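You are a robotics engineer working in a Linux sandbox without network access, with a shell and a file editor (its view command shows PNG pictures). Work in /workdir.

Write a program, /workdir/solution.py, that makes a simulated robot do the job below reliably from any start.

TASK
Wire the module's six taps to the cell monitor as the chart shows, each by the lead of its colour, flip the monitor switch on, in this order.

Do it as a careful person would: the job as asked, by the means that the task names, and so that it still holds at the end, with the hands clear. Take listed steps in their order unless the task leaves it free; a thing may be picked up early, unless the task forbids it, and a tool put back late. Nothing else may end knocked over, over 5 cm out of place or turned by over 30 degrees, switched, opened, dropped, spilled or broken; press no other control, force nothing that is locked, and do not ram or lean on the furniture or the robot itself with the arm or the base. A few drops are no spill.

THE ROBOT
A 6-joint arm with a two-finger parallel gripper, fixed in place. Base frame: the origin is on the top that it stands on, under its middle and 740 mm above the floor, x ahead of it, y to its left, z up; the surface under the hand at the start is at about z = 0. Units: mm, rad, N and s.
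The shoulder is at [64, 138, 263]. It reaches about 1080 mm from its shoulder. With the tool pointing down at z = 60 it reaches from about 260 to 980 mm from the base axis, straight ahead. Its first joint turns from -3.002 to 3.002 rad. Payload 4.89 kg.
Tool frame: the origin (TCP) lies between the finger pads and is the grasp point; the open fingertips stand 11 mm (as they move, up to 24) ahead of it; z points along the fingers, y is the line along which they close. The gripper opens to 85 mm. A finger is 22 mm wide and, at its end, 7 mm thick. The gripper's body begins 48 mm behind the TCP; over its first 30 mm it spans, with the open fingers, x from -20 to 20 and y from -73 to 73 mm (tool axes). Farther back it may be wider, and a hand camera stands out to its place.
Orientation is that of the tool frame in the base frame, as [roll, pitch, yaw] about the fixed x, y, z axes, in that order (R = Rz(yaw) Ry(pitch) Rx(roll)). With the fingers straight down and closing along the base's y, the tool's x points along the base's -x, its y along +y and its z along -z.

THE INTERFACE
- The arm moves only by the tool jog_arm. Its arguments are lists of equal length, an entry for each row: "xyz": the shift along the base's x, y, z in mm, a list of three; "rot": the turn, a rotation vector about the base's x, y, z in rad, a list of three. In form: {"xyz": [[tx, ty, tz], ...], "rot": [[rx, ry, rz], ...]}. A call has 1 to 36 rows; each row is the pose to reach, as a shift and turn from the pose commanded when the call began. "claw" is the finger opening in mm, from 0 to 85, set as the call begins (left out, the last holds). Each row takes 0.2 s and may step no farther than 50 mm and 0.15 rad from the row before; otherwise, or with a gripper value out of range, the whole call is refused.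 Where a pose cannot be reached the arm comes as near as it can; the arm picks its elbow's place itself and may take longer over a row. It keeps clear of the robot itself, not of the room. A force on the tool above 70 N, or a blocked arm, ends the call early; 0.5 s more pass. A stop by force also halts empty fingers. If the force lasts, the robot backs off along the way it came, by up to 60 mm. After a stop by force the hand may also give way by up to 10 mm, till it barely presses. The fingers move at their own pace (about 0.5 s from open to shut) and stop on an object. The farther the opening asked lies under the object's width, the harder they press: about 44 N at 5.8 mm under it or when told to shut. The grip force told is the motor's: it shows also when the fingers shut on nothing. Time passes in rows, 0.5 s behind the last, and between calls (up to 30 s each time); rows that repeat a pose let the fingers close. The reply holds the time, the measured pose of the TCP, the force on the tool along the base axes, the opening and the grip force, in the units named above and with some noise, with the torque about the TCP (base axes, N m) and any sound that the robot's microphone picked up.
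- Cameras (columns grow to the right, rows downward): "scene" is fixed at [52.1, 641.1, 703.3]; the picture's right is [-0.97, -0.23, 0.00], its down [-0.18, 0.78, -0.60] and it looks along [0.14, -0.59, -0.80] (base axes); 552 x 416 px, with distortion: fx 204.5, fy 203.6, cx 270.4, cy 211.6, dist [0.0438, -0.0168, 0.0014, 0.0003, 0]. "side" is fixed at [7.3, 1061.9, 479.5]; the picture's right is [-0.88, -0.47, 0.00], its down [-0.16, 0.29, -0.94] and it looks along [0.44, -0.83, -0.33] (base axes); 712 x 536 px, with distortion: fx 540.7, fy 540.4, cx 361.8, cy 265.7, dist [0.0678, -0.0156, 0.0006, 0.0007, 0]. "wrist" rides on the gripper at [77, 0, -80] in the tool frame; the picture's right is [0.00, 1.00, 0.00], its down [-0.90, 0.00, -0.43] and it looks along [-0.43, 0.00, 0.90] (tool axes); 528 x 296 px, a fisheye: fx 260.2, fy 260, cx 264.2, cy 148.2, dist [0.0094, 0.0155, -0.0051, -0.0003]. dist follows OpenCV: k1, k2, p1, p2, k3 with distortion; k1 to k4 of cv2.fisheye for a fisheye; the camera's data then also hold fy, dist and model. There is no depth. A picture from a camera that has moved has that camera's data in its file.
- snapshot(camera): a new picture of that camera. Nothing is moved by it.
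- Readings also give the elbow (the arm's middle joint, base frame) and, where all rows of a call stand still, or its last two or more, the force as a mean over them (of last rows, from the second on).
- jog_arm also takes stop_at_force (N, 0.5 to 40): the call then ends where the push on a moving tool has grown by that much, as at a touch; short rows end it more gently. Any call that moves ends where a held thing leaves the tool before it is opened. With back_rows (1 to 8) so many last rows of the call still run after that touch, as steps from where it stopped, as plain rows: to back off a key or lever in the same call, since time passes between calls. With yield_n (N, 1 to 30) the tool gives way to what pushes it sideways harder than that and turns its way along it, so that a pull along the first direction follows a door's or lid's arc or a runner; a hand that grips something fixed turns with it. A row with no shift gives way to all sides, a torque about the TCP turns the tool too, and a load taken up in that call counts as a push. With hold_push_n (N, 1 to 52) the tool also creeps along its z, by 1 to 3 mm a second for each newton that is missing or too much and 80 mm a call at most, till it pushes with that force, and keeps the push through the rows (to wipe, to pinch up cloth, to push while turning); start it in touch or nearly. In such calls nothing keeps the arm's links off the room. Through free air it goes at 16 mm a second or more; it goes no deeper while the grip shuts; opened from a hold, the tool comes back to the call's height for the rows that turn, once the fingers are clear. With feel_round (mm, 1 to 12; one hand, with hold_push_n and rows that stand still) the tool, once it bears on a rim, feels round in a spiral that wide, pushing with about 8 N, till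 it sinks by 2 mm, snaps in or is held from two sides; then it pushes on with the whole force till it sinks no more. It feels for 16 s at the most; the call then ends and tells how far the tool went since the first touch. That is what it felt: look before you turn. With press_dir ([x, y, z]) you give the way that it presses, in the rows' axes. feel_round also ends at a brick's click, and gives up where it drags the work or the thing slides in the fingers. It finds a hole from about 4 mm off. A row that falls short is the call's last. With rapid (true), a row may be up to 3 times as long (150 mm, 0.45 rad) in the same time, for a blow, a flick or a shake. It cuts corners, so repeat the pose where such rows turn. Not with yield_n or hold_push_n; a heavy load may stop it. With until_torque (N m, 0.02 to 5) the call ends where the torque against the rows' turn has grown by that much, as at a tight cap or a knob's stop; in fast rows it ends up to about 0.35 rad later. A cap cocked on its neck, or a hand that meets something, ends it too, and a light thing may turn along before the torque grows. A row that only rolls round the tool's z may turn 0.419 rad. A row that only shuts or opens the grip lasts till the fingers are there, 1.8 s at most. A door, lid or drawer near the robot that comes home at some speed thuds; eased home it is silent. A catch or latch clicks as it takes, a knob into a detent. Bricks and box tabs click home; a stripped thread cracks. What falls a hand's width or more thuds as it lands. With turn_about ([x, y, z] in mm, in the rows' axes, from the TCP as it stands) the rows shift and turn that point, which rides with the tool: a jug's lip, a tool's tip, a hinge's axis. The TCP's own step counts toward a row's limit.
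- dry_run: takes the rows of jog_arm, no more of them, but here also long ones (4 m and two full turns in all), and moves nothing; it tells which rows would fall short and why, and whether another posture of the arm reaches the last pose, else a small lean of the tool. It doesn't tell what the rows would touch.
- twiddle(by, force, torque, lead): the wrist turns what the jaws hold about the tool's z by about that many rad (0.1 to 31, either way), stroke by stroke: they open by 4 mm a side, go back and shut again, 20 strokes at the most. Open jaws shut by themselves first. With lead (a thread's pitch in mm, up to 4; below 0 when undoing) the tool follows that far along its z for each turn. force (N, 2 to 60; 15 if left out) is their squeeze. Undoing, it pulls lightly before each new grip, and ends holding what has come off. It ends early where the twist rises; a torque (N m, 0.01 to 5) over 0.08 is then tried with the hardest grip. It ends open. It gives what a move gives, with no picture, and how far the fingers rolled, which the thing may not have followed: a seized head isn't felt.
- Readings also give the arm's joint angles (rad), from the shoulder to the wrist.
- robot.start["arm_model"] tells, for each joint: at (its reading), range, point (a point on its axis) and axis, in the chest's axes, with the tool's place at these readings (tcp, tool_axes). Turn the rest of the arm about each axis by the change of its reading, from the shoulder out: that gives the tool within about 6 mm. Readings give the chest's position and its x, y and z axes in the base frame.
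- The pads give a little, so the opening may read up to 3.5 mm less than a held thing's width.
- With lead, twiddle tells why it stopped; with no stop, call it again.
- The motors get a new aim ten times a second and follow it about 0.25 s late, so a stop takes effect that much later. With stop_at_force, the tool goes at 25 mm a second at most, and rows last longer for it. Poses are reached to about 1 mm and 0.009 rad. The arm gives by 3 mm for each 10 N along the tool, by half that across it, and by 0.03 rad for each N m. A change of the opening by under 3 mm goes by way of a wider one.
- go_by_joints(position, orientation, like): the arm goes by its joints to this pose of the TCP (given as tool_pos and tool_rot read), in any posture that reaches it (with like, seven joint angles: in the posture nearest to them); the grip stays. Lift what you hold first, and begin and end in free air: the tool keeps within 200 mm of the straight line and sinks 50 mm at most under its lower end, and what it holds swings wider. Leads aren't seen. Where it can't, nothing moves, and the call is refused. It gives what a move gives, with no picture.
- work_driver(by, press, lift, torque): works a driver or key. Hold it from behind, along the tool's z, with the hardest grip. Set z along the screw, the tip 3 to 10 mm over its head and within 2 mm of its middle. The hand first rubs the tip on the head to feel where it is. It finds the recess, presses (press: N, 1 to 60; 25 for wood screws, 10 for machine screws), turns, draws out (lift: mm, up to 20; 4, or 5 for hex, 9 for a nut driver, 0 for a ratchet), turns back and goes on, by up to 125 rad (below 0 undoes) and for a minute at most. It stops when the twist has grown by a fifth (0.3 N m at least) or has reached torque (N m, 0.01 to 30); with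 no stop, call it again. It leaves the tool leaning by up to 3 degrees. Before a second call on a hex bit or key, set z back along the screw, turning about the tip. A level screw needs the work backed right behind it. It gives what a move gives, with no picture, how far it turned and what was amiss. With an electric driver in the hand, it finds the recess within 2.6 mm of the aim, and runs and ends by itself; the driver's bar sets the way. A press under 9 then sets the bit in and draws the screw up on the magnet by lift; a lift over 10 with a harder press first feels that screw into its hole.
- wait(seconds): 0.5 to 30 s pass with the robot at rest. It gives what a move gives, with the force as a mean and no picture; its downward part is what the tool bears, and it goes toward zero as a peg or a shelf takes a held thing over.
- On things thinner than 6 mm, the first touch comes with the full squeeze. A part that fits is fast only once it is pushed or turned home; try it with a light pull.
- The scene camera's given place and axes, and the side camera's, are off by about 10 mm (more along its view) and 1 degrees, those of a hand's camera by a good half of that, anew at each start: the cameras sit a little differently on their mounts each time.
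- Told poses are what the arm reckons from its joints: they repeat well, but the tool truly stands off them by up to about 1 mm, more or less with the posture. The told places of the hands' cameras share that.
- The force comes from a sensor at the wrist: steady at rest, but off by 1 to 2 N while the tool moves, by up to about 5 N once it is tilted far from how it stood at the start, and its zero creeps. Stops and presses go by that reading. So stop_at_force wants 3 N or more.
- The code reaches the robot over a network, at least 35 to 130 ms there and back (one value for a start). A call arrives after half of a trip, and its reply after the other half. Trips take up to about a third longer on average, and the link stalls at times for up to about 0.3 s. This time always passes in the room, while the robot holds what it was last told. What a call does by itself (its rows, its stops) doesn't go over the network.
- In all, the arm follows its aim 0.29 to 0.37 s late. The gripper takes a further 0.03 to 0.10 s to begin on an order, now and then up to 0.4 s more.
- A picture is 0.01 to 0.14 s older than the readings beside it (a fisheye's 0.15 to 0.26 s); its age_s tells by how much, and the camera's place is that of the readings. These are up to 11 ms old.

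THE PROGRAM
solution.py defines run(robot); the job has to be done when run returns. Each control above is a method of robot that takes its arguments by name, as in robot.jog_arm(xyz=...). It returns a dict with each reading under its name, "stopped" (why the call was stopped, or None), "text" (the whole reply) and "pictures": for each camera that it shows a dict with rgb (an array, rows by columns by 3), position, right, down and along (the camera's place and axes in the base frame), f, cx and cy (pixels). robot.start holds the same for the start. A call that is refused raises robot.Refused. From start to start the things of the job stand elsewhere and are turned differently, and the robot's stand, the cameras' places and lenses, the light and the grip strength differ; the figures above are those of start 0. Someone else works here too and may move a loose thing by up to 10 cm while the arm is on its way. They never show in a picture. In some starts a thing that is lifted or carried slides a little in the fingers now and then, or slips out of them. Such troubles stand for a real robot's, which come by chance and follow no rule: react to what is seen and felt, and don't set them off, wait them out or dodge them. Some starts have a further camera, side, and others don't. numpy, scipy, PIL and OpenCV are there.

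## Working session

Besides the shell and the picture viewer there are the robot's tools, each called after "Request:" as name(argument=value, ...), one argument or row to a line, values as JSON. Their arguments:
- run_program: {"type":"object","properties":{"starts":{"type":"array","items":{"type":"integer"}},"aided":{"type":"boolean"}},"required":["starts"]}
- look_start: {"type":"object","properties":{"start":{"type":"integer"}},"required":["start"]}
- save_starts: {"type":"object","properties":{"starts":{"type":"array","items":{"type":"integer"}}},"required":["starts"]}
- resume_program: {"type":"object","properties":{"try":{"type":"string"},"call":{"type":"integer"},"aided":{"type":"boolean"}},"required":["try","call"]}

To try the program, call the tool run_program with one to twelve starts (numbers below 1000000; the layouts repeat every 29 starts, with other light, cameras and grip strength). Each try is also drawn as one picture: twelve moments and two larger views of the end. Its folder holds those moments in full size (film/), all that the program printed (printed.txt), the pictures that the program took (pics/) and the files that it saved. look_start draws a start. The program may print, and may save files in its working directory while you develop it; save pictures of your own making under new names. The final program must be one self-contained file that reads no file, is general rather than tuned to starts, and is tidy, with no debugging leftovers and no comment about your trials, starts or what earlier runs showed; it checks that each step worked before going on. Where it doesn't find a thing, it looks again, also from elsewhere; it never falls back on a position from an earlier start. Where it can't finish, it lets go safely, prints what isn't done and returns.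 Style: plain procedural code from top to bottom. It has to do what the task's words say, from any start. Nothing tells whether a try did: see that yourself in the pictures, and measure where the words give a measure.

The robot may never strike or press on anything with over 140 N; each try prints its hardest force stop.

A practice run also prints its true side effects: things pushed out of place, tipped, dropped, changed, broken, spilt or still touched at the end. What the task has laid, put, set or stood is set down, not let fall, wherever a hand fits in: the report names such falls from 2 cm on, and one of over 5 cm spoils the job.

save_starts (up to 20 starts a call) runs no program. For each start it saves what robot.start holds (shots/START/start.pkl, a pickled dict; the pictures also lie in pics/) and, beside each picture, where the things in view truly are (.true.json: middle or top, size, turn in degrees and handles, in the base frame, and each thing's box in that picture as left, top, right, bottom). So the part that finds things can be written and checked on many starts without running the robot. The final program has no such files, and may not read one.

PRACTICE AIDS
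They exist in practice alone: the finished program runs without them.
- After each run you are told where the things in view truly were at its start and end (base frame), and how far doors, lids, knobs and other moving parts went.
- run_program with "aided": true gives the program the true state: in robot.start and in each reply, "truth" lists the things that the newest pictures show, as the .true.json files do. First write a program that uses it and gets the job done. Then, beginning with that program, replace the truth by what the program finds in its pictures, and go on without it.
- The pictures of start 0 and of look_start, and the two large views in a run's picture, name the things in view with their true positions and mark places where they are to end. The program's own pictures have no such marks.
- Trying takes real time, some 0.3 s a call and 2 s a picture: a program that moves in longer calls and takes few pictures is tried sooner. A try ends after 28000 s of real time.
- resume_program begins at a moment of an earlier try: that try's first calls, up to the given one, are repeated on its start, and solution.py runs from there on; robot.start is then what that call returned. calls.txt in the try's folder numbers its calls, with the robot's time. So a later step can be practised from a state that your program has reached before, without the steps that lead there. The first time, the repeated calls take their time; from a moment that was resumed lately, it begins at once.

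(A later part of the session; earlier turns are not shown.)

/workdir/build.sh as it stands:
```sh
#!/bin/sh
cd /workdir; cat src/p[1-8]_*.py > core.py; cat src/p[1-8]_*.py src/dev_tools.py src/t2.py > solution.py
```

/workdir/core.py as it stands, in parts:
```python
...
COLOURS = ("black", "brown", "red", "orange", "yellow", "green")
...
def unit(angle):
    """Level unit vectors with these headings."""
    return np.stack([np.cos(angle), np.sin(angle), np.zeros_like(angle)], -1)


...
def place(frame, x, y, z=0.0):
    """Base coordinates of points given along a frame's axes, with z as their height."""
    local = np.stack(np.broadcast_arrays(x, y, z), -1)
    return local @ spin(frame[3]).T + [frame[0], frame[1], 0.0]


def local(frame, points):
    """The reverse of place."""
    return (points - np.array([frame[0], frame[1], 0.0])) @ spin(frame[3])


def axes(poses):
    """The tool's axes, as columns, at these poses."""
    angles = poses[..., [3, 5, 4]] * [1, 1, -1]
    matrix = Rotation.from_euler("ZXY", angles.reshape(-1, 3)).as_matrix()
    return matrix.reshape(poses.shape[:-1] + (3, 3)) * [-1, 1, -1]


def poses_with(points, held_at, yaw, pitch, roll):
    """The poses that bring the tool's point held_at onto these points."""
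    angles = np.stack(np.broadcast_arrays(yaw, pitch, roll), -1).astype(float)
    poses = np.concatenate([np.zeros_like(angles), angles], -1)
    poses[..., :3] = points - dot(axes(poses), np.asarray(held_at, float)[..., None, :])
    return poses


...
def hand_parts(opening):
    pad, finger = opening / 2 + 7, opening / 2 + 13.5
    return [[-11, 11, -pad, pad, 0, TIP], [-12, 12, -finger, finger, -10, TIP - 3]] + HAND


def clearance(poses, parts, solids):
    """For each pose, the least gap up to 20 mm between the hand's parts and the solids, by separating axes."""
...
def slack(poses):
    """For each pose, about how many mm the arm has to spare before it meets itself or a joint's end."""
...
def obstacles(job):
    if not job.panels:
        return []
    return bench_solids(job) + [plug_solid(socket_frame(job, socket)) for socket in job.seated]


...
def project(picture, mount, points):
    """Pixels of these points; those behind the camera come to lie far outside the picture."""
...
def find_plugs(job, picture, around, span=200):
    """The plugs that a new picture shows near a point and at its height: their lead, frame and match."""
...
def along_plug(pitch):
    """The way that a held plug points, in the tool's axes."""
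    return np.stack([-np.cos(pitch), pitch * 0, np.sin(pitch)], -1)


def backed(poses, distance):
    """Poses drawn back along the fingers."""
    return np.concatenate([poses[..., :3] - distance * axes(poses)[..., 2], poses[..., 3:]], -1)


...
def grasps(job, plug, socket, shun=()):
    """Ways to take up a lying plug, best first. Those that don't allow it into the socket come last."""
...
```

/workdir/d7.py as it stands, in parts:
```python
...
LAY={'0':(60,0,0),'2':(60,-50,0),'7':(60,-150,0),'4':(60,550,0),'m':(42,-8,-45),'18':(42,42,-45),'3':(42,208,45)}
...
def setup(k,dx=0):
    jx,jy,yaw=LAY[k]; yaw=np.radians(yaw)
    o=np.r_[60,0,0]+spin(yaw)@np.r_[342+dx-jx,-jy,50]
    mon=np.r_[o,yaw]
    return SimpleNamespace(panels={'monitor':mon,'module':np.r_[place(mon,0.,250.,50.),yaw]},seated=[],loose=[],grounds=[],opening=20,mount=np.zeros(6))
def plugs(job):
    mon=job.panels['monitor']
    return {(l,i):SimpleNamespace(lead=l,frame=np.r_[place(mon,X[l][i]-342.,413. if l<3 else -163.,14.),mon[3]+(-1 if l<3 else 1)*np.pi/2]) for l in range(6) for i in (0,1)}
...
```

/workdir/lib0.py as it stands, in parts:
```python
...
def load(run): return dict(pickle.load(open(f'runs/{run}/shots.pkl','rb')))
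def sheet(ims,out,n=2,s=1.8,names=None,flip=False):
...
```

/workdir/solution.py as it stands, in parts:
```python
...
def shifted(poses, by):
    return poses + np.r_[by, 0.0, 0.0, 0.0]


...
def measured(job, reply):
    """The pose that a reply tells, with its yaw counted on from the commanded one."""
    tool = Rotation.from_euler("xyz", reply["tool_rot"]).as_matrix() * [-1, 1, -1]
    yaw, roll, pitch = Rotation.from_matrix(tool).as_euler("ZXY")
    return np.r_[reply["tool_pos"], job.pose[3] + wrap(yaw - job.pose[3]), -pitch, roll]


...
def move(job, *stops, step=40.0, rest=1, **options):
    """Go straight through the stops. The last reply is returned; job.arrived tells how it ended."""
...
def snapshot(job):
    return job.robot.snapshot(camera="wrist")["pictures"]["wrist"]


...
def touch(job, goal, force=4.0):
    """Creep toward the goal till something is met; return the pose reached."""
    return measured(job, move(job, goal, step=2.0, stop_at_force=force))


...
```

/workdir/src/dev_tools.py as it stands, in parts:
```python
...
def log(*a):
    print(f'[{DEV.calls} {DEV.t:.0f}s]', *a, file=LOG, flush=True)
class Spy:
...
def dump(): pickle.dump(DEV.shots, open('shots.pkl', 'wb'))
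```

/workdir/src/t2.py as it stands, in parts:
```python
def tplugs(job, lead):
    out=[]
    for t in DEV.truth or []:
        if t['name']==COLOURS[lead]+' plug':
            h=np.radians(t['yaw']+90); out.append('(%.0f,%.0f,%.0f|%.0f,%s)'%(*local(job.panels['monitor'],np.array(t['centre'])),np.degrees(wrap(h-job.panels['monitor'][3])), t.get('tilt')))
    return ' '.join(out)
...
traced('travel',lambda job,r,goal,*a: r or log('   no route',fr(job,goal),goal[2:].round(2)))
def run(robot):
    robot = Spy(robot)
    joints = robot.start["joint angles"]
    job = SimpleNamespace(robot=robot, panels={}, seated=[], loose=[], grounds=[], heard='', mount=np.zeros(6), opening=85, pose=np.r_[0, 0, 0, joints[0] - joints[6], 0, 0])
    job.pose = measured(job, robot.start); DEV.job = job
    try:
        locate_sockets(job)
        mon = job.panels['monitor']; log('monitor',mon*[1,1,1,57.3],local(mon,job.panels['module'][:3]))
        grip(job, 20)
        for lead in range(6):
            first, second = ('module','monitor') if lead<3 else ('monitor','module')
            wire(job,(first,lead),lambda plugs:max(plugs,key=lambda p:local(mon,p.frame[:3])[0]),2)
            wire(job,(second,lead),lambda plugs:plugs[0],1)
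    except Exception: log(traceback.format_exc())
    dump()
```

View /workdir/runs/016_start0/film.png

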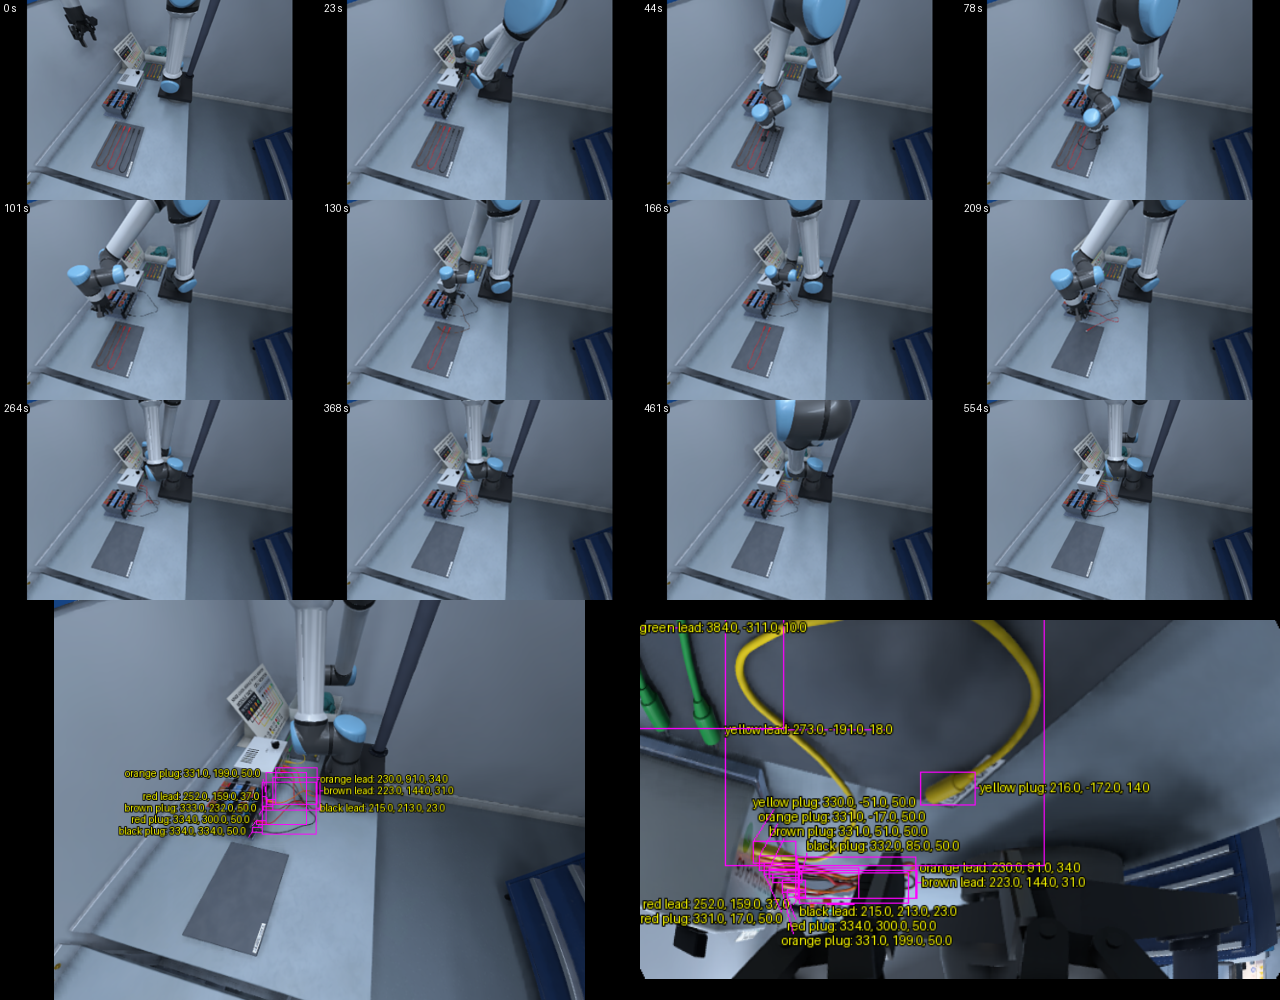

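```bash
cd /workdir; ls -l --time-style=full-iso solution.py runs/016_start0/ runs/016_start1/ | cut -c24-; for s in 0 1; do echo == $s; grep -v -e 'truth (' -e 'before at' runs/016_start$s/log.txt | cut -c1-200 | sed -n '1,62p' | grep -v -e 'take_up True' ; done
```

```text
t 48421 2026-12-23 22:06:05.450134136 +0000 solution.py



t     6047 1970-01-01 00:00:00.000000000 +0000 calls.txt
t     4096 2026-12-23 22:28:16.100827125 +0000 film
t  1122273 1970-01-01 00:00:00.000000000 +0000 film.png
t     6732 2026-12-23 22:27:41.480825859 +0000 log.txt
t     4096 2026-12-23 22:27:40.967650917 +0000 pics
t        0 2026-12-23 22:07:09.133392760 +0000 printed.txt
t 24559972 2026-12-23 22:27:41.492825860 +0000 shots.pkl
t    48421 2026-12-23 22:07:08.577118313 +0000 solution.py



t     5469 1970-01-01 00:00:00.000000000 +0000 calls.txt
t     4096 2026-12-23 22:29:15.184829284 +0000 film
t  1431534 1970-01-01 00:00:00.000000000 +0000 film.png
t     7694 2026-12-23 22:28:43.924828142 +0000 log.txt
t     4096 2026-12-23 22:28:42.264599243 +0000 pics
t        0 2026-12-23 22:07:07.403082403 +0000 printed.txt
t 22198697 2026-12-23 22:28:43.936828142 +0000 shots.pkl
t    48421 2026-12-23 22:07:06.822896988 +0000 solution.py
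== 0
[24 26s] monitor [342.41   0.28  49.53  -0.62] [ -0.25 250.75  49.57]
[32 37s]  hover ([-86.6, 413.9, -89.9], 0.85, 'd', 19, 'ypr', [0.0, 3.0, 0.0], 'cost', 1.9)
[45 60s]    pushed at [-1.61 -1.26  0.09] rot [ 0.3 -0.2  0.3] F [-1. -0. -1.] gap 11.6
[47 62s]  plug_in ('module', 0) True roll 0
[54 70s]  hover ([-127.5, 411.3, -67.6], 0.85, 'd', 19, 'ypr', [-0.0, 7.0, 0.0], 'cost', 4.1)
[67 94s]    pushed at [-1.37 -0.19  0.77] rot [ 0.  -0.1 -0.1] F [-0. -0. -2.] gap 11.6
[69 97s]  plug_in ('monitor', 0) True roll -24
[76 106s]  hover ([57.1, 415.4, -89.8], 0.81, 'd', 19, 'ypr', [0.0, 3.0, 0.0], 'cost', 3.9)
[87 127s]    pushed at [-1.91 -0.97 -0.01] rot [-0.1 -0.1 -0.2] F [ 1. -4. -1.] gap 11.6
[89 130s]  plug_in ('module', 1) True roll 0
[96 139s]  hover ([34.4, 429.4, -26.4], 0.82, 'd', 24, 'ypr', [0.0, 0.0, 0.0], 'cost', 17.7)
[109 162s]    pushed at [-11.55   0.13   0.63] rot [-0.4 -0.1  0.1] F [-1. -0.  0.] gap 11.2
[110 165s]    felt at [-3.95  0.01  0.93] rot [ 0.2 -1.3 -0.6] F [-1. -0. -1.] gap 11.2
[112 168s]    pushed at [ 0.66 -0.74  0.23] rot [-0.1 -0.3 -0.1] F [-1. -0. -2.] gap 11.2
[114 171s]  plug_in ('monitor', 1) True roll -24
[121 181s]  hover ([-14.4, 413.4, -88.6], 0.9, 'd', 19, 'ypr', [0.0, 3.0, 0.0], 'cost', 1.9)
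[133 203s]    pushed at [-0.31 -1.05 -0.11] rot [-0.1 -0.3  0.2] F [-0.  0. -1.] gap 11.6
[135 206s]  plug_in ('module', 2) True roll 0
[142 217s]  hover ([-41.7, 441.9, 49.9], 0.91, 'd', 24, 'ypr', [0.0, -2.0, 0.0], 'cost', 22.4)
[152 237s]    pushed at [ 0.71 -0.71  0.02] rot [-0.  -0.3 -0.2] F [-2.  1. -0.] gap 11.2
[154 240s]  plug_in ('monitor', 2) True roll -30
[164 255s]  hover ([-8.5, -162.4, 90.5], 0.9, 'd', 19, 'ypr', [0.0, 7.0, 0.0], 'cost', 10.0)
[177 279s]    pushed at [ 0.96 -1.02  0.2 ] rot [0.3 0.2 0. ] F [-0. -1.  1.] gap 11.6
[179 282s]  plug_in ('monitor', 3) True roll 36
[186 290s]  hover ([-39.7, -158.9, 56.0], 0.91, 'd', 19, 'ypr', [0.0, 3.0, 0.0], 'cost', 2.0)
[199 314s]    pushed at [-0.71 -0.96  0.09] rot [-0.1  0.4 -0.3] F [ 6. -2. -1.] gap 11.2
[201 317s]  plug_in ('module', 3) True roll 0
[208 327s]  hover ([-80.9, -163.4, 90.5], 0.89, 'd', 19, 'ypr', [0.0, 7.0, 0.0], 'cost', 3.7)
[221 350s]    pushed at [ 2.01 -1.1   0.64] rot [-0.3 -0.4  0.1] F [-1. -1.  2.] gap 11.6
[223 353s]  plug_in ('monitor', 4) True roll 30
[232 372s]  hover None
[232 372s]  take_up False gap 39.1
[243 398s]  hover None
[243 398s]  take_up False gap 39.1
[254 424s]  hover None
[254 424s]  take_up False gap 39.1
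[265 450s]  hover None
[265 450s]  take_up False gap 39.1
[276 476s]  hover None
[276 476s]  take_up False gap 39.1
[287 502s]  hover None
[287 502s]  take_up False gap 39.1
[298 528s]  hover None
[298 528s]  take_up False gap 39.1
[309 554s]  hover None
[309 554s]  take_up False gap 39.1
[309 554s] Traceback (most recent call last):
  File "solution.py", line 941, in run
    wire(job,(second,lead),lambda plugs:plugs[0],1)
    ~~~~^^^^^^^^^^^^^^^^^^^^^^^^^^^^^^^^^^^^^^^^^^^
  File "solution.py", line 878, in wire
    raise Unfinished(f"the {COLOURS[socket[1]]} plug would not go into the {socket[0]}")
<run_path>.Unfinished: the yellow plug would not go into the module
== 1
[24 29s] monitor [ 271.75 -202.3    50.28  -43.82] [  0.08 249.91  49.74]
[32 41s]  hover ([-69.6, 428.3, -90.4], 0.83, 'd', 19, 'ypr', [0.0, 3.0, 0.0], 'cost', 1.9)
[45 65s]    pushed at [-1.14  0.01 -0.18] rot [-0.1  0.1  0.2] F [-1.  0.  0.] gap 11.6
[47 68s]  plug_in ('module', 0) True roll 0
[54 77s]  hover ([-110.0, 427.5, -70.7], 0.85, 'd', 19, 'ypr', [0.0, 7.0, 0.0], 'cost', 3.5)
[67 102s]    pushed at [-1.17 -0.14  0.04] rot [-0.1 -0.5  0.3] F [-1.  0.  0.] gap 11.2
[69 105s]  plug_in ('monitor', 0) True roll -22
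[76 115s]  hover ([73.6, 424.5, -91.6], 0.81, 'd', 19, 'ypr', [0.0, 3.0, 0.0], 'cost', 3.9)
[89 140s]    pushed at [-0.23  0.22 -0.38] rot [ 0.1  0.1 -0.1] F [-1.  0. -1.] gap 11.6
[91 143s]  plug_in ('module', 1) True roll 0
[98 153s]  hover ([51.3, 440.6, -27.6], 0.83, 'd', 24, 'ypr', [-0.0, 0.0, 0.0], 'cost', 16.6)
[109 177s]    pushed at [ 0.33 -0.04 -0.72] rot [-0.2 -0.5  0. ] F [-1. -0. -1.] gap 11.2
[111 180s]  plug_in ('monitor', 1) True roll -20
[118 189s]  hover ([1.6, 425.4, -90.4], 0.9, 'd', 19, 'ypr', [0.0, 3.0, 0.0], 'cost', 1.9)
[130 213s]    pushed at [ 0.84  0.02 -0.48] rot [-0.  -0.7  0.1] F [-1. -0.  0.] gap 11.2
[132 216s]  plug_in ('module', 2) True roll 0
[139 227s]  hover ([-22.8, 451.5, 34.0], 0.92, 'd', 22, 'ypr', [0.0, 0.0, 0.0], 'cost', 19.1)
[152 253s]    pushed at [ 1.14 -0.3  -0.53] rot [ 0.3 -0.3  0.1] F [-1.  1. -0.] gap 11.6
[154 257s]  plug_in ('monitor', 2) True roll -28
[164 273s]  hover ([-5.8, -161.1, 88.8], 0.92, 'd', 24, 'ypr', [0.0, -2.0, 0.0], 'cost', 13.4)
[177 300s]    pushed at [ 0.9   0.27 -0.07] rot [-0.1  0.1 -0.2] F [-3.  1.  7.] gap 11.2
[179 304s]  plug_in ('monitor', 3) True roll -32
[186 313s]  hover ([-44.6, -155.5, 27.8], 0.89, 'd', 16, 'ypr', [0.0, -2.0, 12.0], 'cost', 17.7)
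[187 316s]     ["out of reach, approached as far as the arm can: row 3 (row 3: the arm would meet the robot's body; s"]
[199 339s]    pushed at [-12.11  -0.2   -0.41] rot [ 0.2 -0.8 -0.1] F [-2. -0.  0.] gap 11.6
[200 346s]    felt at [-7.81 -0.64  2.79] rot [ 0.5 -1.1  0.6] F [-2. -0.  0.] gap 11.6
[202 349s]    pushed at [-5.31  0.08  2.19] rot [ 0.1 -0.6 -0.3] F [-1. -0. -0.] gap 11.6
[203 351s]    pushed at [-2.71 -0.32  0.29] rot [-0.  -0.5  0.1] F [ 4.  2. -6.] gap 11.6
[204 353s]  plug_in ('module', 3) False roll 0
[211 369s]  set_down [  -4.  -168.1   27.8]
[218 377s]  hover ([-5.1, -175.6, -0.4], 0.9, 'd', 22, 'ypr', [0.0, 0.0, 0.0], 'cost', 2.0)
[231 404s]    pushed at [-4.84 -0.22 -0.24] rot [ 0.2 -0.4  0.3] F [ 2.  0. -1.] gap 11.2
[232 406s]    pushed at [-0.95 -0.37 -1.04] rot [ 0.2 -0.2  0.1] F [ 7.  0. -4.] gap 11.2
[233 408s]    pushed at [ 0.96 -0.05 -1.14] rot [ 0.2 -0.9  0.1] F [-20.  -2.   2.] gap 11.2
[235 411s]  plug_in ('module', 3) True roll 0
[242 421s]  hover ([-78.8, -159.6, 90.0], 0.9, 'd', 24, 'ypr', [0.0, 0.0, 12.0], 'cost', 8.7)
[253 444s]    pushed at [ 0.25  0.54 -1.02] rot [ 0.2 -0.4 -0.1] F [ 0. -1. -1.] gap 11.6
[255 447s]  plug_in ('monitor', 4) True roll 22
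[258 451s]  hover None
[258 451s]  take_up False gap 16.4
[262 456s]  hover None
[262 456s]  take_up False gap 20.4
[265 459s]  hover None
[265 459s]  take_up False gap 20.4
[268 463s]  hover None
[268 463s]  take_up False gap 20.4
[271 466s]  hover None
[271 466s]  take_up False gap 20.4
[274 470s]  hover None
[274 470s]  take_up False gap 20.4
[277 473s]  hover None
[277 473s]  take_up False gap 20.4
```

```bash
cd /workdir; cat lib0.py | head -40; cat d7.py | head -50; sed -n 56,75p runs/016_start0/log.txt | cut -c1-250; grep -n -A8 "plug_in ('monitor', 4)" runs/016_start1/log.txt | cut -c1-250
```

```text
import pickle,numpy as np,cv2
from PIL import Image,ImageDraw
def load(run): return dict(pickle.load(open(f'runs/{run}/shots.pkl','rb')))
def sheet(ims,out,n=2,s=1.8,names=None,flip=False):
    H,W=ims[0].shape[:2];W=int(W*s);H=int(H*s)
    m=Image.new('RGB',(W*n,H*((len(ims)+n-1)//n)))
    for k,i in enumerate(ims):
        if flip: i=i[::-1,::-1]
        i=Image.fromarray(np.ascontiguousarray(i)).resize((W,H),Image.BICUBIC)
        if names: ImageDraw.Draw(i).text((3,3),str(names[k]),fill=(255,255,0))
        m.paste(i,((k%n)*W,(k//n)*H))
    m.save(out)
from scipy.spatial.transform import Rotation as Rot
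def project(pic,P,pos=None,Rc=None):
    P=np.asarray(P,float)
    if pos is None: pos=pic['position']; Rc=np.array([pic['right'],pic['down'],pic['along']]).T
    c=(P-pos)@Rc; x,y,z=c[...,0],c[...,1],c[...,2]; k=pic['dist']
    if pic['model']=='fisheye':
        r=np.hypot(x,y)+1e-9; t=np.arctan2(r,z); t2=t*t
        s=t*(1+t2*(k[0]+t2*(k[1]+t2*(k[2]+t2*k[3]))))/r; u,v=x*s,y*s
    else:
        x,y=x/z,y/z; r2=x*x+y*y; s=1+r2*(k[0]+r2*(k[1]+r2*k[4]))
        u=x*s+2*k[2]*x*y+k[3]*(r2+2*x*x); v=y*s+k[2]*(r2+2*y*y)+2*k[3]*x*y
    return np.stack([pic['cx']+pic['f']*u,pic['cy']+pic['fy']*v],-1)
def campose(pic,d):
    Rc=np.array([pic['right'],pic['down'],pic['along']]).T
    return pic['position']+Rc@d[:3], Rc@Rot.from_rotvec(d[3:6]).as_matrix()
def rect(pic,o,ex,ey,w,h,res,d=np.zeros(6)):
    a,b=np.meshgrid(np.arange(0,w,res),np.arange(0,h,res))
    P=np.array(o,float)+a[...,None]*np.array(ex,float)+b[...,None]*np.array(ey,float)
    uv=project(pic,P,*campose(pic,d)).astype(np.float32)
    return cv2.remap(pic['rgb'],uv[...,0],uv[...,1],cv2.INTER_CUBIC)
import pickle,core,sys,glob,time
from core import *
np.set_printoptions(suppress=True,precision=1,linewidth=200)
LAY={'0':(60,0,0),'2':(60,-50,0),'7':(60,-150,0),'4':(60,550,0),'m':(42,-8,-45),'18':(42,42,-45),'3':(42,208,45)}
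X={0:(220,260),2:(292,332),1:(364,404),4:(220,260),3:(292,332),5:(364,404)}
def setup(k,dx=0):
    jx,jy,yaw=LAY[k]; yaw=np.radians(yaw)
    o=np.r_[60,0,0]+spin(yaw)@np.r_[342+dx-jx,-jy,50]
    mon=np.r_[o,yaw]
    return SimpleNamespace(panels={'monitor':mon,'module':np.r_[place(mon,0.,250.,50.),yaw]},seated=[],loose=[],grounds=[],opening=20,mount=np.zeros(6))
def plugs(job):
    mon=job.panels['monitor']
    return {(l,i):SimpleNamespace(lead=l,frame=np.r_[place(mon,X[l][i]-342.,413. if l<3 else -163.,14.),mon[3]+(-1 if l<3 else 1)*np.pi/2]) for l in range(6) for i in (0,1)}
if __name__=='__main__':
  for k in LAY:
    job=setup(k); P=plugs(job); print('layout',k,job.panels['monitor'])
    line=''
    for l in range(6):
        for i,name in zip((1,0),('module','monitor') if l<3 else ('monitor','module')):
            job.loose=list(P.values()); p=P.pop((l,i)); t=time.time()
            G=grasps(job,p,(name,l)); dt=time.time()-t
            if G:
                g=G[0]; pose,c=seat_poses(job,(name,l),(g.point+g.depth*along_plug(g.pose[4]))[None],g.pose[4:5])
                line+=f" {'T' if name=='module' else 'C'}{l}:{g.cost:.0f}[d{g.depth} y{np.degrees(g.pose[3]-p.frame[3]):.0f} p{np.degrees(g.pose[4]):.0f} r{np.degrees(g.pose[5]):.0f}|{np.degrees(pose[0,c[0].argmin(),5]):.0f}]"
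            else: line+=f' {name}{l}:NONE'
            job.seated.append((name,l))
    print(line,f'{dt:.1f}s')
[197 311s]    before at [-18.51  -0.37   0.09] rot [ 0.1  0.1 -0.2] F [ 0. -1.  1.] gap 11.2
[198 311s]       truth (-32,199,50|180,89) (-11,-17,50|-0,90)
[199 314s]    pushed at [-0.71 -0.96  0.09] rot [-0.1  0.4 -0.3] F [ 6. -2. -1.] gap 11.2
[201 317s]  plug_in ('module', 3) True roll 0
[204 322s] search yellow [([-120.1, -163.5, 90.5], 0.91), ([-80.4, -163.0, 90.5], 0.91)] truth (-121,-176,14|91,90) (-81,-175,14|91,90)
[208 327s]  hover ([-80.9, -163.4, 90.5], 0.89, 'd', 19, 'ypr', [0.0, 7.0, 0.0], 'cost', 3.7)
[215 339s]  take_up True gap 11.6
[219 346s]    before at [-18.31   0.68  -0.36] rot [-0.1  0.3 -0.2] F [ 1. -1.  2.] gap 11.6
[220 346s]       truth (-125,-174,14|75,90) (-32,-50,49|-0,90)
[221 350s]    pushed at [ 2.01 -1.1   0.64] rot [-0.3 -0.4  0.1] F [-1. -1.  2.] gap 11.6
[223 353s]  plug_in ('monitor', 4) True roll 30
[226 356s] search yellow [([-121.4, -162.1, 75.7], 0.91)] truth (-125,-174,14|75,90) (-12,-51,50|-0,90)
[232 372s]  hover None
[232 372s]  take_up False gap 39.1
[237 384s] search yellow [([-121.1, -162.0, 75.7], 0.91)] truth (-125,-174,14|75,90) (-12,-51,50|-0,90)
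[243 398s]  hover None
[243 398s]  take_up False gap 39.1
[248 410s] search yellow [([-121.2, -162.1, 75.7], 0.91)] truth (-125,-174,14|75,90) (-12,-51,50|-0,90)
[254 424s]  hover None
[254 424s]  take_up False gap 39.1
78:[255 447s]  plug_in ('monitor', 4) True roll 22
79-[258 451s] search yellow [([-118.9, -157.4, 76.4], 0.92)] truth (-122,-170,14|76,90) (-12,-51,50|-0,91)
80-[258 451s]  hover None
81-[258 451s]  take_up False gap 16.4
82-[262 456s] search yellow [([-119.1, -157.7, 76.5], 0.92)] truth (-122,-170,14|76,90) (-12,-51,50|-0,91)
83-[262 456s]  hover None
84-[262 456s]  take_up False gap 20.4
85-[265 459s] search yellow [([-119.3, -157.7, 77.6], 0.91)] truth (-122,-170,14|76,90) (-12,-51,50|-0,91)
86-[265 459s]  hover None
```

```bash
cd /workdir; cat > e1.py <<'E'
import pickle,core,sys
from core import *
from lib0 import sheet
np.set_printoptions(suppress=True,precision=1,linewidth=200)
def jobof(s): return SimpleNamespace(panels=s['panels'],seated=s['seated'],loose=[],grounds=[],opening=s['opening'],mount=s['mount'],pose=s['pose'])
if __name__=='__main__':
  S0=pickle.load(open('runs/016_start0/shots.pkl','rb')); S1=pickle.load(open('runs/016_start1/shots.pkl','rb'))
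  a=[s for s in S0 if s['call'] in (226,232)]; b=[s for s in S1 if s['call'] in (258,203,197,198,199)]
  for s in a+b: print(s['call'],s['pose'][:3],np.degrees(s['pose'][3:]),s['opening'])
  sheet([s['pic']['rgb'] for s in a+b][:4],'v.png',s=1.3)
  s=a[1]; job=jobof(s); mon=job.panels['monitor']
  print([(p.lead,local(mon,p.frame[:3]),p.match) for p in find_plugs(job,s['pic'],place(mon,-121.,-162.,14.))])
  for s in (a[0],b[-1]):
    job=jobof(s); mon=job.panels['monitor']
    P=find_plugs(job,s['pic'],place(mon,-121.,-162.,14.)); job.loose=P; p=[p for p in P if p.lead==4][0]
    G=grasps(job,p,('module',4)); print(p.frame,len(G))
    for g in G[:24:3]: print('  ',g.cost.round(1),g.depth,np.degrees(g.pose[3:]-[p.frame[3],0,0]),slack(np.array([g.pose,backed(g.pose,70)])))
E
python e1.py
```

```text
226 [ 244.5 -153.4  180.2] [44.4  0.   0. ] 16.0
232 [ 230.4 -233.2   91.6] [-244.9   38.    -4. ] 39.54768762233649
198 [384.5 -35.4  72.6] [-43.4  -2.3   0.1] 12
258 [ 108.6 -269.7  176.6] [16.2  0.  12. ] 16.0
[]
[ 219.4 -160.5   14.     1.3] 60
   20.4 24 [-320.   38.   -4.] [3.9 8. ]
   21.9 24 [-320.   38.   -8.] [5.4 8. ]
   22.5 24 [-320.   38.    0.] [5.6 3. ]
   23.1 22 [-320.   30.   -8.] [-2.  8.]
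   23.5 26 [-320.   38.   -8.] [6.9 8. ]
   23.7 24 [-305.   38.   -4.] [8. 8.]
   23.9 22 [-320.   38.    0.] [5.8 2.6]
   24.3 22 [-305.   30.   -4.] [8. 8.]
[  76.7 -233.4   14.     0.6] 0
```

View /workdir/v.png

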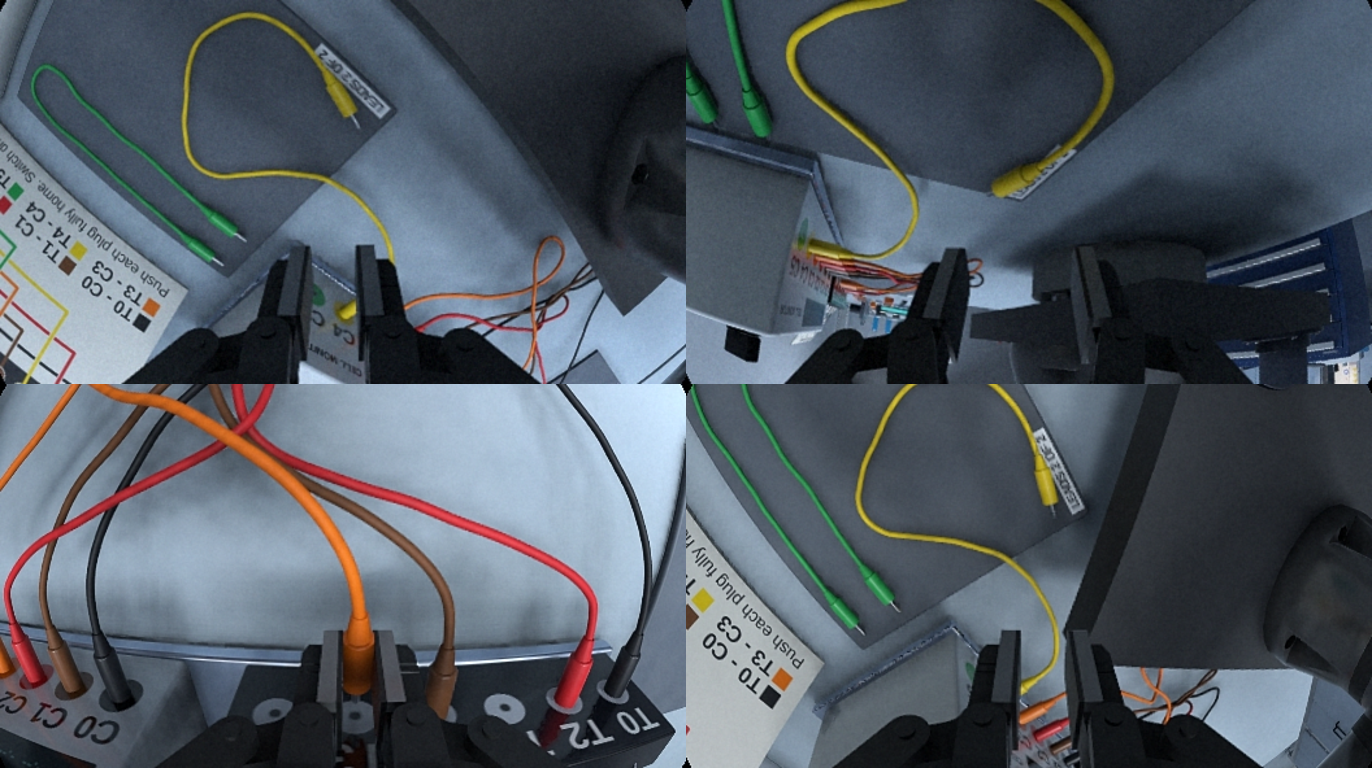

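```bash
cd /workdir; cat > e2.py <<'E'
from d7 import *
import matplotlib; matplotlib.use('Agg')
import matplotlib.pyplot as plt
fig,ax=plt.subplots(2,4,figsize=(16,11))
for a,k in zip(ax.flat,LAY):
    job=setup(k); mon=job.panels['monitor']
    xs=np.arange(-330,130,15.); ys=np.arange(-480,700,15.)
    X,Y=np.meshgrid(xs,ys,indexing='ij'); P=place(mon,X.ravel(),Y.ravel(),12.)
    res=[]
    for pitches in ([0],[-35,35]):
        n=np.zeros(len(P))
        for yaw in np.radians(np.arange(-180,180,30)):
            ok=np.zeros(len(P),bool)
            for p in np.radians(pitches):
                for w in (0,-2*np.pi):
                    po=poses_with(P,[0,0,20.],np.full(len(P),mon[3]+yaw+w),p,0.)
                    g=(np.minimum(slack(po),slack(backed(po,40)))>2)&~ok
                    g[g]=clearance(po[g],hand_parts(20),obstacles(job))>2
                    ok|=g
            n+=ok
        res.append(n.reshape(X.shape))
    img=np.dstack([res[0]/12,np.maximum(res[0],res[1])/12,(np.maximum(res[0],res[1])>0)*0.5])
    a.imshow(img.transpose(1,0,2),origin='lower',extent=(xs[0]-7,xs[-1]+7,ys[0]-7,ys[-1]+7)); a.set_title(k)
    for p in plugs(job).values():
        q=local(mon,np.array([p.frame[:3],p.frame[:3]-230*unit(p.frame[3])])); a.plot(q[:,0],q[:,1],'r',lw=.7)
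plt.tight_layout(); plt.savefig('v.png',dpi=80)
E
time python e2.py
```

```text
Traceback (most recent call last):
  File "/workdir/e2.py", line 2, in <module>
    import matplotlib; matplotlib.use('Agg')
    ^^^^^^^^^^^^^^^^^
ModuleNotFoundError: No module named 'matplotlib'

real	0m0.464s
user	0m0.568s
sys	0m0.058s
```

View /workdir/v.png

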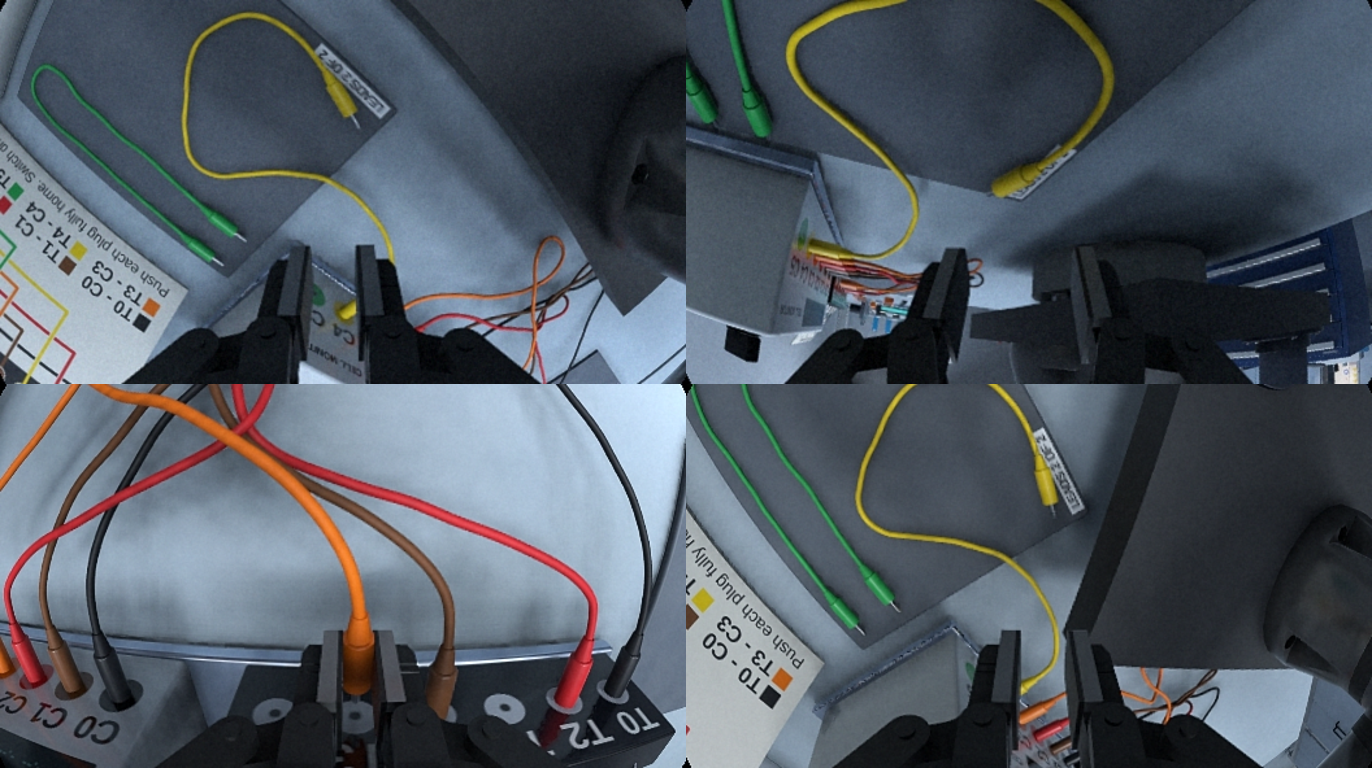

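```bash
cd /workdir; python - <<'E'
s=open('e2.py').read()
s=s.replace("import matplotlib; matplotlib.use('Agg')\nimport matplotlib.pyplot as plt\nfig,ax=plt.subplots(2,4,figsize=(16,11))\nfor a,k in zip(ax.flat,LAY):","ims=[]\nfor k in LAY:")
s=s[:s.index("    a.imshow")]+'''    im=cv2.resize((img.transpose(1,0,2)[::-1]*255).astype(np.uint8),None,fx=7,fy=7,interpolation=cv2.INTER_NEAREST)
    px=lambda q:(int((q[0]-xs[0]+7.5)/15*7),int((ys[-1]+7.5-q[1])/15*7))
    for p in plugs(job).values():
        q=local(mon,np.array([p.frame[:3],p.frame[:3]-230*unit(p.frame[3])])); cv2.line(im,px(q[0]),px(q[1]),(255,0,0),1)
    cv2.putText(im,k,(3,20),0,0.7,(255,80,80),2); ims.append(np.pad(im,((0,0),(0,4),(0,0)),constant_values=128))
cv2.imwrite('v.png',np.hstack(ims)[...,::-1])
'''
open('e2.py','w').write(s)
E
time python e2.py
```

```text
real	0m24.172s
user	0m22.164s
sys	0m2.107s
```

View /workdir/v.png

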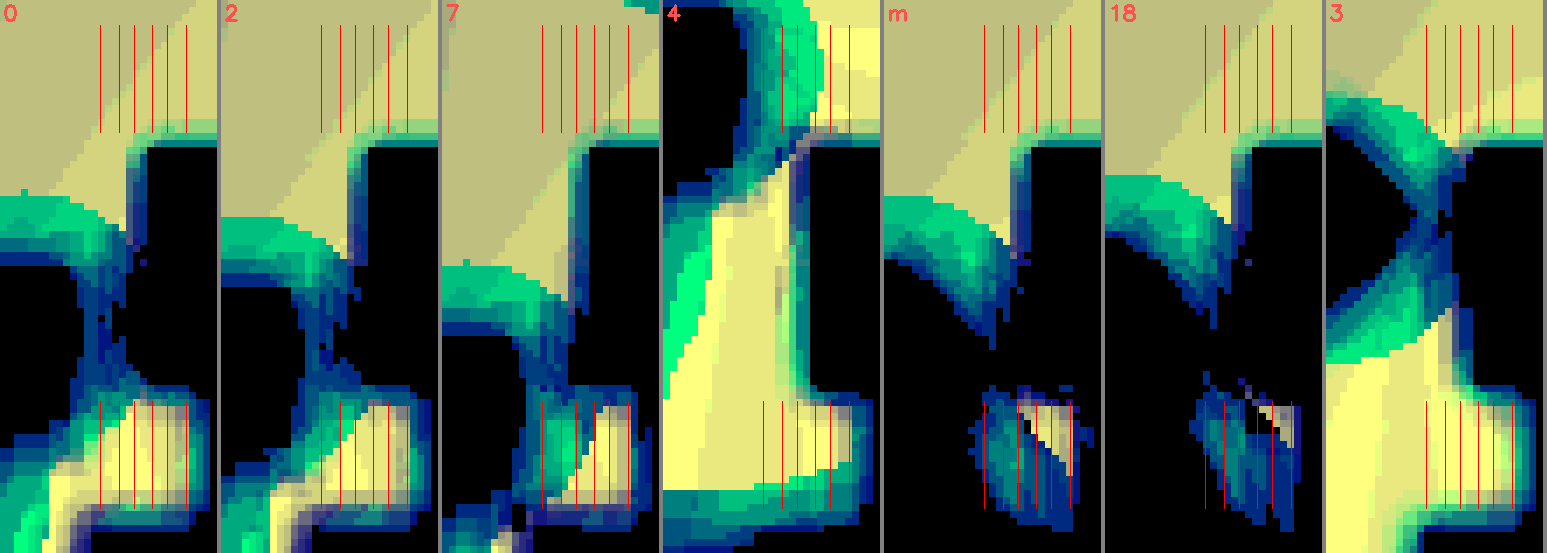

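```bash
cd /workdir; sed -n 50,72p runs/016_start1/log.txt | cut -c1-200; sed -n '226,235p' runs/016_start1/calls.txt | cut -c1-200; grep -A1 'before at' runs/016_start[01]/log.txt | grep truth | sed 's/.*truth//' | tr '\n' ';' | cut -c1-1200
```

```text
[179 304s]  plug_in ('monitor', 3) True roll -32
[182 308s] search orange [([-45.0, -155.8, 28.4], 0.89)] truth (-55,-162,16|-172,77) (-12,-17,50|-0,89)
[186 313s]  hover ([-44.6, -155.5, 27.8], 0.89, 'd', 16, 'ypr', [0.0, -2.0, 12.0], 'cost', 17.7)
[187 316s]     ["out of reach, approached as far as the arm can: row 3 (row 3: the arm would meet the robot's body; s"]
[193 327s]  take_up True gap 11.6
[197 336s]    before at [-18.68   0.01   0.09] rot [ 0.1 -0.1  0. ] F [ 0. -1.  1.] gap 11.6
[198 336s]       truth (-31,199,53|166,78) (-12,-17,50|-0,90)
[199 339s]    pushed at [-12.11  -0.2   -0.41] rot [ 0.2 -0.8 -0.1] F [-2. -0.  0.] gap 11.6
[200 346s]    felt at [-7.81 -0.64  2.79] rot [ 0.5 -1.1  0.6] F [-2. -0.  0.] gap 11.6
[202 349s]    pushed at [-5.31  0.08  2.19] rot [ 0.1 -0.6 -0.3] F [-1. -0. -0.] gap 11.6
[203 351s]    pushed at [-2.71 -0.32  0.29] rot [-0.  -0.5  0.1] F [ 4.  2. -6.] gap 11.6
[204 353s]  plug_in ('module', 3) False roll 0
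[211 369s]  set_down [  -4.  -168.1   27.8]
[214 371s] search orange [([-5.1, -175.6, -1.1], 0.93)] truth (-19,-175,15|17,82) (-12,-17,50|-0,90)
[218 377s]  hover ([-5.1, -175.6, -0.4], 0.9, 'd', 22, 'ypr', [0.0, 0.0, 0.0], 'cost', 2.0)
[225 391s]  take_up True gap 11.2
[229 400s]    before at [-18.97   0.36  -0.24] rot [0.2 0.1 0.4] F [ 0. -0.  0.] gap 11.2
[230 400s]       truth (-31,200,52|11,85) (-12,-17,50|-0,90)
[231 404s]    pushed at [-4.84 -0.22 -0.24] rot [ 0.2 -0.4  0.3] F [ 2.  0. -1.] gap 11.2
[232 406s]    pushed at [-0.95 -0.37 -1.04] rot [ 0.2 -0.2  0.1] F [ 7.  0. -4.] gap 11.2
[233 408s]    pushed at [ 0.96 -0.05 -1.14] rot [ 0.2 -0.9  0.1] F [-20.  -2.   2.] gap 11.2
[235 411s]  plug_in ('module', 3) True roll 0
[238 415s] search yellow [([-117.6, -158.7, 89.4], 0.91), ([-77.9, -159.9, 88.7], 0.91)] truth (-119,-170,14|89,90) (-79,-171,14|89,90)
226 391.5 s dry_run
227 397.2 s jog_arm
228 398.9 s jog_arm
229 400.3 s jog_arm
230 400.5 s snapshot
231 403.5 s jog_arm
232 405.5 s jog_arm
233 407.7 s jog_arm
234 409.7 s jog_arm
235 411.1 s jog_arm
 (-132,419,14|-67,90) (-29,335,49|-0,90); (-29,84,50|-0,90) (-12,335,50|-0,90); (24,433,14|159,88) (-29,233,50|-0,90); (-31,51,50|-177,88) (-12,233,50|-0,90); (-48,431,14|50,90) (-31,301,50|-0,90); (-32,17,50|1,90) (-12,300,50|1,90); (-49,-168,14|-122,90) (-31,-18,49|1,90); (-32,199,50|180,89) (-11,-17,50|-0,90); (-125,-174,14|75,90) (-32,-50,49|-0,90); (-115,438,14|-71,90) (-30,335,51|-1,90); (-29,85,49|-0,91) (-12,335,50|-0,90); (40,444,14|152,88) (-30,232,50|-0,91); (-31,51,51|180,89) (-11,233,50|-0,90); (-33,445,14|34,90) (-31,302,51|-0,90); (-32,17,51|1,90) (-12,301,50|1,90); (-56,-163,16|-170,78) (-31,-17,51|1,90); (-31,199,53|166,78) (-12,-17,50|-0,90); (-31,200,52|11,85) (-12,-17,50|-0,90); (-123,-169,14|76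,90) (-31,-51,51|1,90);
```

```bash
cd /workdir; cat > mkres.py <<'E'
"""mkres.py run call testfile : builds solution.py for a resumed experiment with the job state of the last shot before that call"""
import sys,pickle,glob,numpy as np
run,call,test=sys.argv[1],int(sys.argv[2]),sys.argv[3]
S=[s for s in pickle.load(open(f'runs/{run}/shots.pkl','rb')) if s['call']<=call]; s=S[-1]
src=''.join(open(f).read() for f in sorted(glob.glob('src/p[1-8]_*.py')))+open('src/dev_tools.py').read()
t2=open('src/t2.py').read(); src+=t2[:t2.index('def run(')]
src+=f'''
def resumed(robot):
    robot=Spy(robot); DEV.calls={call}
    joints = robot.start["joint angles"]
    job = SimpleNamespace(robot=robot, panels={{k:np.array(v) for k,v in { {k:v.tolist() for k,v in s['panels'].items()} }.items()}}, seated={s['seated']}, loose=[], grounds=[], heard='', mount=np.array({s['mount'].tolist()}), opening={float(s['opening'])}, pose=np.array({s['pose'].tolist()}), reading=robot.start, tether=None)
    job.pose = measured(job, robot.start); DEV.job = job
    return job
def run(robot):
    try: test(resumed(robot))
    except Exception: log(traceback.format_exc())
    dump()
'''+open(test).read()
open('solution.py','w').write(src)
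E
cat > x1.py <<'E'
def test(job):
    ahead=unit(job.pose[3]); seat=shifted(job.pose,19*ahead); socket=('module',3)
    def P(w):
        r=job.reading; m=measured(job,r); L=lambda v:local(np.r_[0,0,0,seat[3]],np.array(v))
        snapshot(job)
        log(w,L(m[:3]-seat[:3]),np.degrees(m[3:]-seat[3:]).round(1),'F',L(r['contact_force']).round(),'T',L(r['ft_torque']),job.heard,tplugs(job,3),(r['stopped'] or '')[:150])
    touch(job,shifted(job.pose,29*ahead),15.); P('touch')
    move(job, job.pose, rest=3, hold_push_n=8.0, feel_round=4, press_dir=ahead.tolist()); P('felt')
    for f in (18.,26.,36.):
        move(job, job.pose, rest=10, hold_push_n=f, yield_n=2., press_dir=ahead.tolist()); P('yield')
        if 'snap' in job.heard: break
E
python mkres.py 016_start1 198 x1.py
```

```text
(no output)
```

Request:
resume_program(
  try="016_start1",
  call=198,
  aided=true,
)

```text
start 1: the program ran to its end; ended at 356 s after 10 calls; force stops 0; side effects: sl pallet is still touched; sl orange lead a is still touched; sl orange lead a does not stay where it was left; picture: runs/017_start1/film.png
truly, at the start (base frame, mm): black lead middle [608.0, 274.0, 10.0]; black plug middle [497.0, 192.0, 14.0], turned 135.0 degrees; black plug middle [525.0, 164.0, 14.0], turned 135.0 degrees; brown lead middle [710.0, 172.0, 10.0]; brown plug middle [598.0, 90.0, 14.0], turned 135.0 degrees; brown plug middle [626.0, 61.0, 14.0], turned 135.0 degrees; red lead middle [659.0, 223.0, 10.0]; red plug middle [548.0, 141.0, 14.0], turned 135.0 degrees; red plug middle [576.0, 112.0, 14.0], turned 135.0 degrees; orange lead middle [36.0, -405.0, 10.0]; orange plug middle [119.0, -294.0, 14.0], turned -45.0 degrees; orange plug middle [147.0, -322.0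, 14.0], turned -45.0 degrees; yellow lead middle [-15.0, -354.0, 10.0]; yellow plug middle [68.0, -243.0, 14.0], turned -45.0 degrees; yellow plug middle [96.0, -272.0, 14.0], turned -45.0 degrees; green lead middle [87.0, -456.0, 10.0]
truly, at the end (base frame, mm): black lead middle [326.0, 41.0, 23.0]; black plug middle [322.0, -133.0, 50.0], turned -134.0 degrees; black plug middle [496.0, 47.0, 50.0], turned -134.0 degrees; brown lead middle [282.0, -16.0, 31.0]; brown plug middle [299.0, -157.0, 50.0], turned 45.0 degrees; brown plug middle [425.0, -26.0, 50.0], turned -133.0 degrees; red lead middle [314.0, -22.0, 38.0]; red plug middle [276.0, -182.0, 50.0], turned -135.0 degrees; red plug middle [472.0, 23.0, 50.0], turned -133.0 degrees; orange lead middle [249.0, -57.0, 39.0]; orange plug middle [397.0, -47.0, 55.0], turned 32.0 degrees; orange plug middle [252.0, -206.0, 50.0], turned -134.0 degrees; yellow lead middle [-15.0, -354.0, 10.0]; yellow plug middle [68.0, -243.0, 14.0], turned -45.0 degrees; yellow plug middle [96.0, -271.0, 14.0], turned -45.0 degrees; green lead middle [87.0, -456.0, 10.0]
```

```bash
cd /workdir; cat runs/017_start1/log.txt | cut -c1-330
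```

```text
[200 339s] touch [-12.85  -0.07  -0.1 ] [ 0.1 -0.7 -0.1] F [-2. -0.  0.] T [0.07 0.06 0.01]  (-24,199,52|165,77) (-12,-17,50|-0,90) stopped in row 8: the force on the tool changed by as much as was asked; the commanded pose now lies on the row's line, as far along as the tool got
[202 347s] felt [-7.92 -1.03  2.5 ] [-0.2 -0.5  2.8] F [-2. -0. -0.] T [-0.01  0.04  0.02]  (-20,199,55|165,78) (-12,-17,50|-0,90) stopped in row 3: it sank and bears again, or is held from two sides; the commanded pose is now the measured one
[204 350s] yield [-4.95 -1.24  3.  ] [-0.2 -2.3  2.9] F [-16.  -1.  -0.] T [0.08 0.25 0.  ]  (-17,199,55|163,76) (-12,-17,50|-0,90) 
[206 353s] yield [-4.39 -1.39  3.1 ] [-0.  -3.3  3.1] F [-25.  -0.   2.] T [0.06 0.44 0.05]  (-17,199,55|163,76) (-12,-17,50|-0,90) 
[208 356s] yield [ 2.61 -1.62  2.7 ] [-0.1 -3.3  3. ] F [-37.   2.   2.] T [0.06 0.18 0.02]  (-17,199,55|166,78) (-12,-16,50|-0,90) 
```

```bash
cd /workdir; cat > e3.py <<'E'
from e1 import *
from PIL import Image
ims=[];names=[]
for run in ('016_start0','016_start1'):
  for s in pickle.load(open(f'runs/{run}/shots.pkl','rb')):
    if s['tag']:
        _,sock,hold=s['tag']; job=jobof(s)
        t=min([t for t in s['truth'] if t['name']==COLOURS[sock[1]]+' plug'],key=lambda t:np.linalg.norm(t['centre']-s['pose'][:3]))
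        al=along_plug(hold.pitch)
        pts=s['pose'][:3]+(hold.front+np.array([14,0,-26,-36])[:,None]*al)@axes(s['pose']).T
        uv=project(s['pic'],s['mount'],pts)
        im=cv2.resize(s['pic']['rgb'][160:296,234:294],None,fx=2.5,fy=2.5*1,interpolation=cv2.INTER_CUBIC)
        im=(255*(im/255.)**0.7).astype(np.uint8)
        for u,v in uv: cv2.line(im,(0,int((v-160+.5)*2.5)),(25,int((v-160+.5)*2.5)),(0,255,255),1)
        ims.append(im); names.append(f"{t.get('tilt')} p{np.degrees(hold.pitch):.0f}")
sheet(ims,'v.png',n=10,s=1,names=names)
E
python e3.py
```

```text
(no output)
```

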